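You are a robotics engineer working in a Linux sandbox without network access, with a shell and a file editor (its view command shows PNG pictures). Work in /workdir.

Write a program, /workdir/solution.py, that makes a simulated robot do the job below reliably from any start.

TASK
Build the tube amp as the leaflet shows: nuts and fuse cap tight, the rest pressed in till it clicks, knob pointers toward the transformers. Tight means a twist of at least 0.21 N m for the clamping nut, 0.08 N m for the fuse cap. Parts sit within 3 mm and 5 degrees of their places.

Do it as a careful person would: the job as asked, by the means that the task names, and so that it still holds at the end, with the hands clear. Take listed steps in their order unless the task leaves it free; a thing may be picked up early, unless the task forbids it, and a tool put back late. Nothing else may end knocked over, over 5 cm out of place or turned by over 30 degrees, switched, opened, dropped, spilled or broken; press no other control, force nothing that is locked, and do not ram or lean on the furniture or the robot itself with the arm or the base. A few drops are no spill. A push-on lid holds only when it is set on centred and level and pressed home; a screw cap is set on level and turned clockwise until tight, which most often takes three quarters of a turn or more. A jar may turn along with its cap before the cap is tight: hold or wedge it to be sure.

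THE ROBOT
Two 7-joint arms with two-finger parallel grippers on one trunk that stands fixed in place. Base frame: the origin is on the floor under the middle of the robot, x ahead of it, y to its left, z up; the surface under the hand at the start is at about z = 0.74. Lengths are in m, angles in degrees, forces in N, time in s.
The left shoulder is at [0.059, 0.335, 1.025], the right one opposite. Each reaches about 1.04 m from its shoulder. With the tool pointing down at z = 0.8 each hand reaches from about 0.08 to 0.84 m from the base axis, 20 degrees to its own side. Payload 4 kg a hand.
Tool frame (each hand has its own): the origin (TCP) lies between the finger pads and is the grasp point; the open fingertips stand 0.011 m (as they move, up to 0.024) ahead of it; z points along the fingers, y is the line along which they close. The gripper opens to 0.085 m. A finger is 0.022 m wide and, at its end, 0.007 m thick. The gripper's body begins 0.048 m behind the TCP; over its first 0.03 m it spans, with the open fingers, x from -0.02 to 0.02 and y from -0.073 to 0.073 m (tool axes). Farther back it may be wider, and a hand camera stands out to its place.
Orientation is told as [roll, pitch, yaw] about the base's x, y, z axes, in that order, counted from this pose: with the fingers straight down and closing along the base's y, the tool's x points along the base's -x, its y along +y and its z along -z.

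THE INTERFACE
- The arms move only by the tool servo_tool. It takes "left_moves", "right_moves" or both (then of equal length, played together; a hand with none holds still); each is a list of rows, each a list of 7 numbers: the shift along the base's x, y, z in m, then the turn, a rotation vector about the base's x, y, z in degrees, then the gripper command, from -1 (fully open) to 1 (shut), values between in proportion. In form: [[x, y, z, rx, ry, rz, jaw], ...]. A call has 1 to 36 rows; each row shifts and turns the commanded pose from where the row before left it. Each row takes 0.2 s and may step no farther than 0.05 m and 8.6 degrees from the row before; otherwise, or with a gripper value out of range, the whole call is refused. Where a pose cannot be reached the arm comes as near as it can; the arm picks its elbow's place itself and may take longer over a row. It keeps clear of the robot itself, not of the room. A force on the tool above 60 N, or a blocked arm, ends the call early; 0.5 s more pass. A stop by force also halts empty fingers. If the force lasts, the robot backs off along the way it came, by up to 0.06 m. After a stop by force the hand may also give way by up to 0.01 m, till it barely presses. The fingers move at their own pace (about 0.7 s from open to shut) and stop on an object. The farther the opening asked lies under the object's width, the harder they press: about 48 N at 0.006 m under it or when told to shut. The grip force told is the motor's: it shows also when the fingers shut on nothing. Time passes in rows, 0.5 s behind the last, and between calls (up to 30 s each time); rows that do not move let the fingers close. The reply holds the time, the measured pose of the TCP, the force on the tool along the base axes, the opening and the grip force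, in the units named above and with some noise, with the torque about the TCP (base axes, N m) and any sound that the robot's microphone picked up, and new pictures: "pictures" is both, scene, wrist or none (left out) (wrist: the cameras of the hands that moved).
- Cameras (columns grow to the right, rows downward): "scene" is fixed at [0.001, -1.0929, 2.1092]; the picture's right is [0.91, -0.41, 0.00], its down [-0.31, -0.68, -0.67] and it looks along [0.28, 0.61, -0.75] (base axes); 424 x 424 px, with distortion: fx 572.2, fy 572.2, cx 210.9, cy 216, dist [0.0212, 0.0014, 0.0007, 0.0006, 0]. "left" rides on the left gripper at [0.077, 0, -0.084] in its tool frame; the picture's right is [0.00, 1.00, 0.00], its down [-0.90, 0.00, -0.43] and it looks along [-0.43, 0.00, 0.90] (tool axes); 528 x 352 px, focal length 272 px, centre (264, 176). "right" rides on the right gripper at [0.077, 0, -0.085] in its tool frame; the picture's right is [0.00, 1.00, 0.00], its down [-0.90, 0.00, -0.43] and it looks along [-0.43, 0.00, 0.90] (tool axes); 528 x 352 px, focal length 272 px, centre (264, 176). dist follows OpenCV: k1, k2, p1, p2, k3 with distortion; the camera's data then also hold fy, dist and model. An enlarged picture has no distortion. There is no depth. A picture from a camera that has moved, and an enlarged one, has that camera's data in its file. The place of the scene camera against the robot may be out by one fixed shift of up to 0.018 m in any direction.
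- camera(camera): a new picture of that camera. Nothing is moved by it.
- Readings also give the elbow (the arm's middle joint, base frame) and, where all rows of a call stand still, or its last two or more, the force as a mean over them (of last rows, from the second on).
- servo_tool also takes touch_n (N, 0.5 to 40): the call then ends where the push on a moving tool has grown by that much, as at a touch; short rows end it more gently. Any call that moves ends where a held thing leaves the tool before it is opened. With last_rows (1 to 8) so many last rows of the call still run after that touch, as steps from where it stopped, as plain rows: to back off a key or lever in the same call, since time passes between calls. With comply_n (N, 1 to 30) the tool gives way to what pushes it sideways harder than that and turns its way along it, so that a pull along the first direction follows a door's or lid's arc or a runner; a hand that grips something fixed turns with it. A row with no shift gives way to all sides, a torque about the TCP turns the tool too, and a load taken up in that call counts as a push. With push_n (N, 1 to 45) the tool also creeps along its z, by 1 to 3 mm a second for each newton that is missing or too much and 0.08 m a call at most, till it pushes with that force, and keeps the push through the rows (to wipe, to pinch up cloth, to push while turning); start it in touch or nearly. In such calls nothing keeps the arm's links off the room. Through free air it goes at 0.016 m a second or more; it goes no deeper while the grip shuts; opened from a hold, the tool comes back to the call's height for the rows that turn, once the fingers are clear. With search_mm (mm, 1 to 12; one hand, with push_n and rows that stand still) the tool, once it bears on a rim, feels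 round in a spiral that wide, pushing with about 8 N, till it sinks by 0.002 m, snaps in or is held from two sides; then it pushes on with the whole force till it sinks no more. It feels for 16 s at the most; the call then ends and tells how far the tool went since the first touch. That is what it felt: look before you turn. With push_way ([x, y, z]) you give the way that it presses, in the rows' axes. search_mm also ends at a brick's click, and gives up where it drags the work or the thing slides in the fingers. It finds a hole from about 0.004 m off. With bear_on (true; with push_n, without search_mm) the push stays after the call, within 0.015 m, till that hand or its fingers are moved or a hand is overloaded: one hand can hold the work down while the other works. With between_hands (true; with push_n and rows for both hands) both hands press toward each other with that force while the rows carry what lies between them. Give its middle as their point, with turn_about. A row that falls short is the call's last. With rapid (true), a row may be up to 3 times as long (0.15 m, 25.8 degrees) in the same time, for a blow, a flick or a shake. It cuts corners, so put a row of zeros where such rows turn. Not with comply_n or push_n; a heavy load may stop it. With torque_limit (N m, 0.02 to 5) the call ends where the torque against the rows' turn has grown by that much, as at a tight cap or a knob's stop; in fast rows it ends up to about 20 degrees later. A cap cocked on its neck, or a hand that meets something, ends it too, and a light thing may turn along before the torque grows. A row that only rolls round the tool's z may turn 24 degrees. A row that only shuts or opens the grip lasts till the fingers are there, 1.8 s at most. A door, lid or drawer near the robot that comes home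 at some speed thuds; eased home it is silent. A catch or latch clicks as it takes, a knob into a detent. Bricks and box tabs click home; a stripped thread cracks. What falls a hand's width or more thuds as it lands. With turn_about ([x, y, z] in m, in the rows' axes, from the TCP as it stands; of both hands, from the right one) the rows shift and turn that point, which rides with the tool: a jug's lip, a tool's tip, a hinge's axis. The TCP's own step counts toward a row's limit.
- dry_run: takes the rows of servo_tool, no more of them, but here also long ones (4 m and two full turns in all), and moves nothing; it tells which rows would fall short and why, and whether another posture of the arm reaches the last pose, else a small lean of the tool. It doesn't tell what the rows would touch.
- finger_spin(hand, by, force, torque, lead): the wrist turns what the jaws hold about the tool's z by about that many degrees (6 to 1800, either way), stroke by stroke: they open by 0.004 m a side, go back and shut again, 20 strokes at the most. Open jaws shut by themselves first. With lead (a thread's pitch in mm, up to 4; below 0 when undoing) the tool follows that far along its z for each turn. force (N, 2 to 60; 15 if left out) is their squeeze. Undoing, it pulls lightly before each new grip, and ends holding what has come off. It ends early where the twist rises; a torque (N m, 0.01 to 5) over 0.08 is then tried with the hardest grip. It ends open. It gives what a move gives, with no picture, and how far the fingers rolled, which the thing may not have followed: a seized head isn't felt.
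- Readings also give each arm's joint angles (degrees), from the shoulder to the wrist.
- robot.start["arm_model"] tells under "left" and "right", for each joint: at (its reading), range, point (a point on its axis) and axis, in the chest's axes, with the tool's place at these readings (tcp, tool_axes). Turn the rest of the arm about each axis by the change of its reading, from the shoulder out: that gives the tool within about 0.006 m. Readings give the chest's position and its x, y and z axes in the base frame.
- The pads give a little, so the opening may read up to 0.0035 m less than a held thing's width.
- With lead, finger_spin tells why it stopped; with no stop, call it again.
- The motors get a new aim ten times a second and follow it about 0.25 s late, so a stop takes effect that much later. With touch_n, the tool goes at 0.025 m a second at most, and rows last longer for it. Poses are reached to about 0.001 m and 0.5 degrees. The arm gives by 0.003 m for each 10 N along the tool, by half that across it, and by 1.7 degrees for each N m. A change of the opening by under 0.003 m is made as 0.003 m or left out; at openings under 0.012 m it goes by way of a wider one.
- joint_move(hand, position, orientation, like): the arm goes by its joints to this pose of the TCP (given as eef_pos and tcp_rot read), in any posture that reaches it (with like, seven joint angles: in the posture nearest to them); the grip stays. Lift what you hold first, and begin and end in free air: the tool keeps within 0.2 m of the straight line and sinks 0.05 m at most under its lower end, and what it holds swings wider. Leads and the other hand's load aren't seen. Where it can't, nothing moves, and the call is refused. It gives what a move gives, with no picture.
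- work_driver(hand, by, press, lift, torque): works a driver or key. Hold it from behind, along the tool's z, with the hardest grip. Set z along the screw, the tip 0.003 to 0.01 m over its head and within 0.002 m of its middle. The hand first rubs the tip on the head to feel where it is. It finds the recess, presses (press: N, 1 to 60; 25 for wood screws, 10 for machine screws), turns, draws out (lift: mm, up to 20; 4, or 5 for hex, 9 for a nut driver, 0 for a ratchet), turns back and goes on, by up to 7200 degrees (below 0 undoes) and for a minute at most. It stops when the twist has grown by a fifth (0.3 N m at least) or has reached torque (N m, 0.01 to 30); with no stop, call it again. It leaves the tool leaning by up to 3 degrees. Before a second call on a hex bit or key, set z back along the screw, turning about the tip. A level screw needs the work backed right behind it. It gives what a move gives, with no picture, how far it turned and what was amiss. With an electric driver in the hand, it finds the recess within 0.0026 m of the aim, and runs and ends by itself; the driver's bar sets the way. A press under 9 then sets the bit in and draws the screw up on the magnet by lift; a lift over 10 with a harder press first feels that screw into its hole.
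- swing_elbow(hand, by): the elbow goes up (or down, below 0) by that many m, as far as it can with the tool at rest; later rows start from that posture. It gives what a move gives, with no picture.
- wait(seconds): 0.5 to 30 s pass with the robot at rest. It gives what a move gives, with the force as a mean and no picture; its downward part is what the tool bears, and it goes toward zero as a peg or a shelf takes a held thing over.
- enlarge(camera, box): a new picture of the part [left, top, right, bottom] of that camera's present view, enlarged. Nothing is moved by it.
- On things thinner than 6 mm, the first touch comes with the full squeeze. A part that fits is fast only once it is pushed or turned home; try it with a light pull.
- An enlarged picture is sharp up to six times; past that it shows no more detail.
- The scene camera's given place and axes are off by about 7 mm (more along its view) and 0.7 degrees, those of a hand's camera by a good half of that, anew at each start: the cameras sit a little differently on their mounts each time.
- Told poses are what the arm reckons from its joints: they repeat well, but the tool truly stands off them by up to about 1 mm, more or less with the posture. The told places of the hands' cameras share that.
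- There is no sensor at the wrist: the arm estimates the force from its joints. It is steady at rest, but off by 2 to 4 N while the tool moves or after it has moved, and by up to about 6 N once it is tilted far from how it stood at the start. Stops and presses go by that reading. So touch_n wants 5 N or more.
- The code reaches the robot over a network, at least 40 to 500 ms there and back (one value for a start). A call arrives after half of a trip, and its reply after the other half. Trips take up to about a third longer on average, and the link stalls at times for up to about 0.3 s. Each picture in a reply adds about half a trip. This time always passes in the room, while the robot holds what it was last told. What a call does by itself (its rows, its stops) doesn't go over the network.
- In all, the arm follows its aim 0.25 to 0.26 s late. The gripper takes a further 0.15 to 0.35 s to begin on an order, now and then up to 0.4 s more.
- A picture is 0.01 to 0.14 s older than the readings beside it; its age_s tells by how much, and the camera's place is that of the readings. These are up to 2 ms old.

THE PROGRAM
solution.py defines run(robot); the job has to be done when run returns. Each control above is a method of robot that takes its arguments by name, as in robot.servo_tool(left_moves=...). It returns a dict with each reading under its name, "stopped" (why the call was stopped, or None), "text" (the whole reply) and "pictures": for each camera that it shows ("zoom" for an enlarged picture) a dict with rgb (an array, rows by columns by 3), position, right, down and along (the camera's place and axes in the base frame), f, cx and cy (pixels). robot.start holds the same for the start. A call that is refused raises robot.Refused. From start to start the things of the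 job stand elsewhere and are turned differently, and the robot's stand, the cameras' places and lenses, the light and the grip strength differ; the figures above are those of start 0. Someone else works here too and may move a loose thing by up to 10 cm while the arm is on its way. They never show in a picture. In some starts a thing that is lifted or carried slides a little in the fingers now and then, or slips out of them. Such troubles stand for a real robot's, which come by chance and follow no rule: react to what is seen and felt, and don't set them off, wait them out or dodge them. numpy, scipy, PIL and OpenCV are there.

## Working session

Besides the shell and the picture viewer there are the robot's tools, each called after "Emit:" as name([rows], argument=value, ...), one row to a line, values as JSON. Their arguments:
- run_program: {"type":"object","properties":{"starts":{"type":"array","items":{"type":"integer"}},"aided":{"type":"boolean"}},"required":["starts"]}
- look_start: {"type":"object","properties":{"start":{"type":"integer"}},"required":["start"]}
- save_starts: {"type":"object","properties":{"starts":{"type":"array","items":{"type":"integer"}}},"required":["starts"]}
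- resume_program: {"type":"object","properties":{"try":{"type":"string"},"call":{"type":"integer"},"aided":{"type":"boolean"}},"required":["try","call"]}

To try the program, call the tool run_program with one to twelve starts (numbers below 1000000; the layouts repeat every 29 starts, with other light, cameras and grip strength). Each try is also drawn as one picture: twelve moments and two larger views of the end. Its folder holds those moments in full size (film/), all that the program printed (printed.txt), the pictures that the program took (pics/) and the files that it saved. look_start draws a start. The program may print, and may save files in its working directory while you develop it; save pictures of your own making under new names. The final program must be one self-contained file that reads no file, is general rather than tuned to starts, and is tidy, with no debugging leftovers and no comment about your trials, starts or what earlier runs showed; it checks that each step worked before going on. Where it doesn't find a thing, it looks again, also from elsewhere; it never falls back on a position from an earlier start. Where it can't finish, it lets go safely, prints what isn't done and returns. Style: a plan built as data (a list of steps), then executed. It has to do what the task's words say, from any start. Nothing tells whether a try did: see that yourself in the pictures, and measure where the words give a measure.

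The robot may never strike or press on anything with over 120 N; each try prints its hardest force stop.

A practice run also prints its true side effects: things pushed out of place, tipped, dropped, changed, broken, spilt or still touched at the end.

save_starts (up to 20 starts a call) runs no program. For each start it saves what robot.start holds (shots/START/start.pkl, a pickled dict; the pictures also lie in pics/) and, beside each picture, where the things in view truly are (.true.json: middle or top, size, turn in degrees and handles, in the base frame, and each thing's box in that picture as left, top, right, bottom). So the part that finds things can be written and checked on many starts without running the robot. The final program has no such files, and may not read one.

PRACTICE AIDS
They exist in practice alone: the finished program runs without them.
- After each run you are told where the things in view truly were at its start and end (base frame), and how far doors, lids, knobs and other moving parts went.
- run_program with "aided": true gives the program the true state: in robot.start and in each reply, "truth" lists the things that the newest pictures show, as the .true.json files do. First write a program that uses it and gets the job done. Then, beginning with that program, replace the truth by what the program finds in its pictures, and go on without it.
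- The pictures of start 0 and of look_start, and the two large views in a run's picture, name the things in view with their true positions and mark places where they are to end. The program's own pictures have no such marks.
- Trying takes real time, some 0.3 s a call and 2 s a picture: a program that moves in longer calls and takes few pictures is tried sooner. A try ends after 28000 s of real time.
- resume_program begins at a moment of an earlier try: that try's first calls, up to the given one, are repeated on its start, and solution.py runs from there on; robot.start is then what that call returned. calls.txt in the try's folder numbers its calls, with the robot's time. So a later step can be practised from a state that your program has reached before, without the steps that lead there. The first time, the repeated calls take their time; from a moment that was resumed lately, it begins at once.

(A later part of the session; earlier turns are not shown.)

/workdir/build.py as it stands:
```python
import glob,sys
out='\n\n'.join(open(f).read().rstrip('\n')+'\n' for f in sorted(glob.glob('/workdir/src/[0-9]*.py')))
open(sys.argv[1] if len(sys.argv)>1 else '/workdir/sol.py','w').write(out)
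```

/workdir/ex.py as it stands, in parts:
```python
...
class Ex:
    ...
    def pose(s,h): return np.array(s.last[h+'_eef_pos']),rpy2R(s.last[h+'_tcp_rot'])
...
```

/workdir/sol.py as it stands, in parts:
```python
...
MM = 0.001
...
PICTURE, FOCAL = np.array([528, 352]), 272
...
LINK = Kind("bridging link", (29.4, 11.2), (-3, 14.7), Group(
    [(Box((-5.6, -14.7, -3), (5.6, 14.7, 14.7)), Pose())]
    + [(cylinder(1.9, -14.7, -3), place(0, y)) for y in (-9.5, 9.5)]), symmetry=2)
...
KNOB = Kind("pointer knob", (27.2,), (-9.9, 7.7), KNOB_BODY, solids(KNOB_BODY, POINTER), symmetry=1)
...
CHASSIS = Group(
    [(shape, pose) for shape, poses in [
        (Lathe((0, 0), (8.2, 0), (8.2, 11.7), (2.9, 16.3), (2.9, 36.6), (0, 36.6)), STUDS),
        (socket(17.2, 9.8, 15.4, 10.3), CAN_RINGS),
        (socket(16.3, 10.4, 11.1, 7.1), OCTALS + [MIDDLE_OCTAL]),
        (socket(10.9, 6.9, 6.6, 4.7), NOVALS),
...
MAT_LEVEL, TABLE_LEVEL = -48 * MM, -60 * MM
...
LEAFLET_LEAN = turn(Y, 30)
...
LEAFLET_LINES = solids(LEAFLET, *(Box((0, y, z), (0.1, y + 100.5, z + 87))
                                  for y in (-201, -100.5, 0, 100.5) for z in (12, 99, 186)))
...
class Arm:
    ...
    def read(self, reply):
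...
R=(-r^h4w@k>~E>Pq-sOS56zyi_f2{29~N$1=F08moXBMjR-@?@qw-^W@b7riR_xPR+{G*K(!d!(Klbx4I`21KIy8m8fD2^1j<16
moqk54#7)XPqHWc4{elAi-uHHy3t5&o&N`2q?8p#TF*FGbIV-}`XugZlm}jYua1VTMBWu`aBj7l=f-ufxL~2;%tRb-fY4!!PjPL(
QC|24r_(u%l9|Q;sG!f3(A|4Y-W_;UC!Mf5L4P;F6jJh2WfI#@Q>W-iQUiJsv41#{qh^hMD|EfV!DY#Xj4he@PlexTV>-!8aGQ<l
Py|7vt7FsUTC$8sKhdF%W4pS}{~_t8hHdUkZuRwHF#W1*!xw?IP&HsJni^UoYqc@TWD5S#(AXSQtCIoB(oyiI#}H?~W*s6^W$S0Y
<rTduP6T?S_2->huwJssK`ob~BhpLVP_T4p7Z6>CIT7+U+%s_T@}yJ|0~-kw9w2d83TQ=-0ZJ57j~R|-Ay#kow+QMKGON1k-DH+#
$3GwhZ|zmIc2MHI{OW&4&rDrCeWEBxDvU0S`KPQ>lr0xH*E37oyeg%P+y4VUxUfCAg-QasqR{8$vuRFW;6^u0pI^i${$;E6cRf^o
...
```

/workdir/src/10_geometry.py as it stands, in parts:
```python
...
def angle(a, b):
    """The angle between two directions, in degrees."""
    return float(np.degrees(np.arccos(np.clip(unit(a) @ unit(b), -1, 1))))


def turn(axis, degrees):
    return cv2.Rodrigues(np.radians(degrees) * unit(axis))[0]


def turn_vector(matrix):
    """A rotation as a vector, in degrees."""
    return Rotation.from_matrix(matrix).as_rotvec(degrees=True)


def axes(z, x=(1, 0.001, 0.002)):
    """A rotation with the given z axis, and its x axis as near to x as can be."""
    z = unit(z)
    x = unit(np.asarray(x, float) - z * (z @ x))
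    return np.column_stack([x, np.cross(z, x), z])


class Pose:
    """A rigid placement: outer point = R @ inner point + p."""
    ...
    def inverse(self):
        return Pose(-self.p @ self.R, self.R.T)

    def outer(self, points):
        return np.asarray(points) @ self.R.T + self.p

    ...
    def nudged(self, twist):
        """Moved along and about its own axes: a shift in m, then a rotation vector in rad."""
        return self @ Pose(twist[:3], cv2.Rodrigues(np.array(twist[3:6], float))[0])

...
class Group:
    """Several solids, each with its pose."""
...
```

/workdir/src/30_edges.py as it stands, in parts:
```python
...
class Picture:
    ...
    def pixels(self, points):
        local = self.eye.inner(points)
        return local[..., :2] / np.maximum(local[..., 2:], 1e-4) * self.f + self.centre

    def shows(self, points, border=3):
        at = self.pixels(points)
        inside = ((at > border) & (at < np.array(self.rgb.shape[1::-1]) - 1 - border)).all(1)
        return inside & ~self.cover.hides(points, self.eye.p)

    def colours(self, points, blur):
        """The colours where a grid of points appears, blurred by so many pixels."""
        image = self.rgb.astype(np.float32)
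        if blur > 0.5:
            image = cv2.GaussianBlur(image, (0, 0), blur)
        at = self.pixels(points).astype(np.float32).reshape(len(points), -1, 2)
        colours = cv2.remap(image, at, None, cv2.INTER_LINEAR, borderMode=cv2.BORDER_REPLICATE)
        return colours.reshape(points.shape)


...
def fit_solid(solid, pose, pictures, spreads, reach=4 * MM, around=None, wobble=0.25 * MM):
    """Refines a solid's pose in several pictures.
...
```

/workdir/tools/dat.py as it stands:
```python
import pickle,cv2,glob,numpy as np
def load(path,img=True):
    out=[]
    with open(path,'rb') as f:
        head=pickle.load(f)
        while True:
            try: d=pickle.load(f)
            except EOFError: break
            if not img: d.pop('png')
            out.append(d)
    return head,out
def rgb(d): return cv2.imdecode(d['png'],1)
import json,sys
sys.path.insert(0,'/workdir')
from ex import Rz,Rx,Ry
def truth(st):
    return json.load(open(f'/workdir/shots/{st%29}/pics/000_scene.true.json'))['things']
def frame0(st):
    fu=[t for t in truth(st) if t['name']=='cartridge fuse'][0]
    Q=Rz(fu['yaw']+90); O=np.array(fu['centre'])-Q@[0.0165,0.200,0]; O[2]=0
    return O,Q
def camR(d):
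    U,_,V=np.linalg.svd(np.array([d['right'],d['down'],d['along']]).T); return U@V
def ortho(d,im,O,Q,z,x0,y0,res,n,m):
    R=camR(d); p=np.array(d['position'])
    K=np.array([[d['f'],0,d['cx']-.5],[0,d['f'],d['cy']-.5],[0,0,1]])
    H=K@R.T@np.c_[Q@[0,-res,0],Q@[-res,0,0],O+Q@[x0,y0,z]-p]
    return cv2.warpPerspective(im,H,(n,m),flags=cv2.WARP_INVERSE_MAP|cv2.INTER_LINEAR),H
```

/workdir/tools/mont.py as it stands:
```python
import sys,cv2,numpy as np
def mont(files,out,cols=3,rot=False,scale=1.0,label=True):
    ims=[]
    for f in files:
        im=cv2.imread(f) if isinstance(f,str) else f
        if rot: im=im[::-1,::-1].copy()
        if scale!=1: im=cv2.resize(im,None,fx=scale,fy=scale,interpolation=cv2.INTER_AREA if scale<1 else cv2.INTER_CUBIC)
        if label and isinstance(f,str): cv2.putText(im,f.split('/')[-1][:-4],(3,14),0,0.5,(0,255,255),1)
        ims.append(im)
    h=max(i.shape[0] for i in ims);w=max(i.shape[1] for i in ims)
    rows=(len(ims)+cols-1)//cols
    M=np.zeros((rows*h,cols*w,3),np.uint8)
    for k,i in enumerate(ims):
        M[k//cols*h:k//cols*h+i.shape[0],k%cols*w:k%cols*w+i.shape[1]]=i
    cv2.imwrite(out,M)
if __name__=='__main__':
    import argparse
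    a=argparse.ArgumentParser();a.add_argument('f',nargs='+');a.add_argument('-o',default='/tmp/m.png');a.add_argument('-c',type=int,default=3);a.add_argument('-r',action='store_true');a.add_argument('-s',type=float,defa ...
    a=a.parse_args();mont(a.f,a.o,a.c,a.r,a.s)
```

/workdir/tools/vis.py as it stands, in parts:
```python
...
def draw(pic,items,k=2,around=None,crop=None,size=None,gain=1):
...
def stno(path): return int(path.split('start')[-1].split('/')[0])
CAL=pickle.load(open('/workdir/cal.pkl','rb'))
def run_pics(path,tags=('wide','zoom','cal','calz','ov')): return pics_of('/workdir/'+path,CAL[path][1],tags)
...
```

```bash
cd /workdir; cat > src/60_finding.py <<'E'
# ---------------------------------------------------------------- finding things

@dataclass(eq=False)
class Part:
    kind: Kind
    pose: Pose
    trust: float = 0.0      # how well the pictures bear this out


def level(pose):
    return Pose(pose.p, axes(Z, pose.R[:, 0]))


def fit_chassis(guess, pictures, spreads, reach):
    fit = fit_solid(CHASSIS, guess, pictures[:1], spreads, reach)
    return fit_solid(CHASSIS, fit.pose, pictures, [3, 3, 3, 1, 1, 1], 2 * MM, wobble=0.01 * MM)


def solve_mount(views):
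    """From the told camera and the chassis as fitted in each view: the true mount and the chassis."""
    start = level(views[0][1])

    def misfit(x):
        chassis, mount = start.nudged(x[:6]), Pose().nudged(x[6:])
        seen = [told @ mount @ told.inverse() @ fitted for told, fitted in views]
        errors = [[*(pose.p - chassis.p) / MM, *turn_vector(pose.R @ chassis.R.T)] for pose in seen]
        scaled = np.array(errors) / [0.3, 0.3, 0.3, 0.12, 0.12, 0.06]
        return np.concatenate([scaled.ravel(), x[3:5] / 0.001, x[6:9] / 0.004, x[9:] / 0.006])

    x = least_squares(misfit, np.zeros(12), x_scale=1e-3, loss="soft_l1", f_scale=2).x
    return Pose().nudged(x[6:]), level(start.nudged(x[:6]))


def fit_leaflet(chassis, pictures):
    """Finds the leaflet behind the chassis by its white margins and dark drawings."""
    paper = [(y, z) for y in (-204, -100, 0, 100, 204) for z in range(20, 190, 15)]
    paper += [(y, 11) for y in range(-200, 201, 20)]
    other = [(y + dy, z) for y in (-150, -50, 50, 150) for dy in (-20, 0, 20) for z in (55, 142)]
    other += [(y, z) for y in (-220, 220) for z in range(10, 100, 15)]
    other += [(y, -6) for y in range(-200, 201, 20)]
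    marks = np.array([(0, y, z) for y, z in paper + other]) * MM @ LEAFLET_LEAN.T
    signs = np.repeat([1.0, -1.0], [len(paper), len(other)])
    feet = np.mgrid[0.11:0.25:0.006, -0.13:0.13:0.006, TABLE_LEVEL:0:1].reshape(3, -1).T
    yaws = np.arange(-10, 11, 2)
    points = chassis.outer(np.array([feet[:, None] + marks @ turn(Z, yaw).T for yaw in yaws]))
    scores = np.zeros(points.shape[:2])
    for picture in pictures:
        white = np.log(picture.colours(points.reshape(-1, len(marks), 3), 2)[..., 2] + 30)
        seen = picture.unmasked(points).reshape(white.shape)
        white -= ((white * seen).sum(1) / (seen.sum(1) + 1e-6))[:, None]
        scores += (np.clip(white, -0.4, 0.4) * seen @ signs).reshape(scores.shape)
    fits = []
    for k in np.argsort(-scores, axis=None)[:4]:
        yaw, foot = yaws[k // len(feet)], feet[k % len(feet)]
        upright = Group([(LEAFLET_LINES, Pose(R=LEAFLET_LEAN))])
        fits.append(fit_solid(upright, chassis @ Pose(foot, turn(Z, yaw)), pictures,
                              [5, 5, 0.5, 0.05, 0.05, 1.5], 8 * MM))
    return max(fits, key=lambda fit: fit.support)


def turn_to_pointer(pose, pictures):
    """Turns a knob's frame so that its x axis runs along the white pointer."""
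    spins = np.arange(0, 360, 4)
    stroke = np.outer(np.linspace(3, 10, 8) * MM, X) + Z * KNOB.top
    points = pose.outer(np.array([stroke @ turn(Z, spin).T for spin in spins]))
    white = np.zeros(len(spins))
    for picture in pictures:
        if angle(picture.eye.p - pose.p, pose.z) < 75:
            shade = np.log(picture.colours(points, 0).mean((1, 2)) + 10)
            white += (shade - np.median(shade)) * picture.unmasked(points).all(1)
    return pose @ Pose(R=turn(Z, spins[white.argmax()]))


def fit_part(kind, guess, pictures, around, rough=True):
    """Fits a part to pictures, from a rough guess or from a pose that was fitted before."""
    spin = 5 if kind.symmetry else 0.01
    if rough:
        spins = range(0, 180, 30) if kind is LINK else [0]
        shape = KNOB.body if kind is KNOB else kind.look
        fits = [fit_solid(shape, guess @ Pose(R=turn(Z, start)), pictures,
                          [3, 3, 3, 9, 9, 12 if kind is LINK else 0.01], 5 * MM, around)
                for start in spins]
        guess = max(fits, key=lambda fit: fit.support).pose
    if kind is KNOB:
        guess = turn_to_pointer(guess, pictures)
    fit = fit_solid(kind.look, guess, pictures, [1, 1, 1, 3, 3, spin], 2 * MM, around)
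    if angle(fit.pose.z, Z) < 3:
        upright = fit_solid(kind.look, level(fit.pose), pictures, [1, 1, 1, 0.01, 0.01, spin],
                            1.2 * MM, around)
        if upright.support > fit.support - 0.03:
            return upright
    return fit
E
python3 - <<'E'
p='/workdir/src/30_edges.py';s=open(p).read()
s=s.replace('''    def colours(self, points, blur):''','''    def unmasked(self, points):
        """As shows(), but coarser and for any number of points."""
        cells = np.moveaxis(np.mgrid[:PICTURE[0] // 8 + 2, :PICTURE[1] // 8 + 2], 0, -1) * 8 - 4
        rays = np.dstack([(cells - self.centre) / self.f, np.ones(cells.shape[:2])])
        mask = self.shows(self.eye.outer(0.3 * rays.reshape(-1, 3))).reshape(cells.shape[:2])
        at = np.clip(self.pixels(points) / 8 + 1, 0, np.array(mask.shape) - 1).astype(int)
        return mask[at[..., 0], at[..., 1]]

    def colours(self, points, blur):''')
open(p,'w').write(s)
E
python3 build.py; cat > tools/leaf1.py <<'E'
from vis import *
out={};ims=[]
for path in CAL:
    C=CAL[path][0];P=run_pics(path,('wide','ov','cal'))
    pts=C.outer(np.array([[x,y,z] for x,z in((.18,-.055),(.25,.07)) for y in(-.2,-.1,0,.1,.2)]))
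    P.sort(key=lambda p:-p.shows(pts).sum());t=time.time()
    f=fit_leaflet(C,P[:4]);q=C.inverse()@f.pose;out[path]=f.pose
    print(stno(path),(q.p/MM).round(),turn_vector(q.R).round(1),round(f.support,2),f.points,round(time.time()-t,1),flush=True)
    ims.append(cv2.resize(draw(P[0],[(Group([(LEAFLET_LINES,Pose(R=LEAFLET_LEAN))]),f.pose)],1),None,fx=.6,fy=.6,interpolation=cv2.INTER_AREA))
pickle.dump(out,open('/workdir/leaf.pkl','wb'));mont(ims,'/workdir/pics/lf.png',6)
E
cd tools; OMP_NUM_THREADS=1 OPENBLAS_NUM_THREADS=1 python3 leaf1.py
```

```text
0 [ 179. -107.  -59.] [-0.1 -0.   7.2] 0.58 6237 2.1
1 [181. -59. -59.] [ 0.1 -0.1  0.8] 0.67 3810 1.6
2 [181. -88. -60.] [-0.1 -0.   2.4] 0.58 5036 1.8
3 [180. -36. -59.] [ 0.  -0.  -5.1] 0.49 5799 1.9
4 [177.  21. -59.] [-0.1 -0.1  5.6] 0.57 2326 1.3
5 [157.  -1. -60.] [0.1 0.1 0.4] 0.52 4942 1.8
6 [156.  -1. -58.] [-0.1  0.1 -0. ] 0.52 4162 1.6
7 [198.  49. -59.] [ -0.1  -0.  -12. ] 0.39 5480 1.8
8 [181.  68. -59.] [-0.1 -0.1 -4.7] 0.44 4593 1.7
9 [194. -23. -59.] [ 0.  -0.1  2. ] 0.64 6135 2.0
10 [177. -51. -59.] [ 0.  -0.1  2.7] 0.55 5391 1.8
11 [ 171. -135.  -59.] [-0.1  0.   5.5] 0.4 4210 1.7
12 [178. -36. -59.] [-0.  -0.   0.5] 0.52 6431 1.9
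13 [177.  59. -59.] [-0.  -0.1  5.1] 0.65 6164 1.9
14 [184. -74. -58.] [ 0.   0.  -4.7] 0.53 5685 1.9
15 [196.  10. -59.] [ -0.   -0.1 -13.3] 0.66 5106 1.7
16 [187. -70. -59.] [-0.  -0.2  1.4] 0.55 5506 1.9
17 [180.  -5. -59.] [ 0.  -0.1  7.7] 0.6 4951 1.8
18 [202.  -7. -59.] [-0.  0. -8.] 0.56 5347 1.8
19 [192. -14. -59.] [ 0.  -0.1 -2.4] 0.67 6100 1.9
20 [187. -40. -59.] [ 0.1 -0.1 -1.4] 0.6 6103 1.9
21 [197.  26. -59.] [-0.1 -0.2  2.5] 0.39 5346 1.8
22 [199.   3. -59.] [-0.  -0.   1.2] 0.56 4930 1.7
23 [ 181. -110.  -58.] [-0.  -0.1  1.6] 0.57 5690 1.8
24 [198.  -7. -59.] [ 0.  -0.1 -1. ] 0.49 5927 1.9
25 [175. 100. -58.] [-0.  -0.1 -1.1] 0.55 5150 1.8
26 [198. -14. -59.] [ 0.1 -0.1  9.1] 0.62 5783 1.9
27 [194. -34. -59.] [ 0.1 -0.1  1.9] 0.56 6139 1.9
28 [161. -43. -59.] [ 0.  -0.   0.2] 0.56 5613 1.8
30 [181. -60. -59.] [ 0.  -0.   0.8] 0.59 5723 1.8
```

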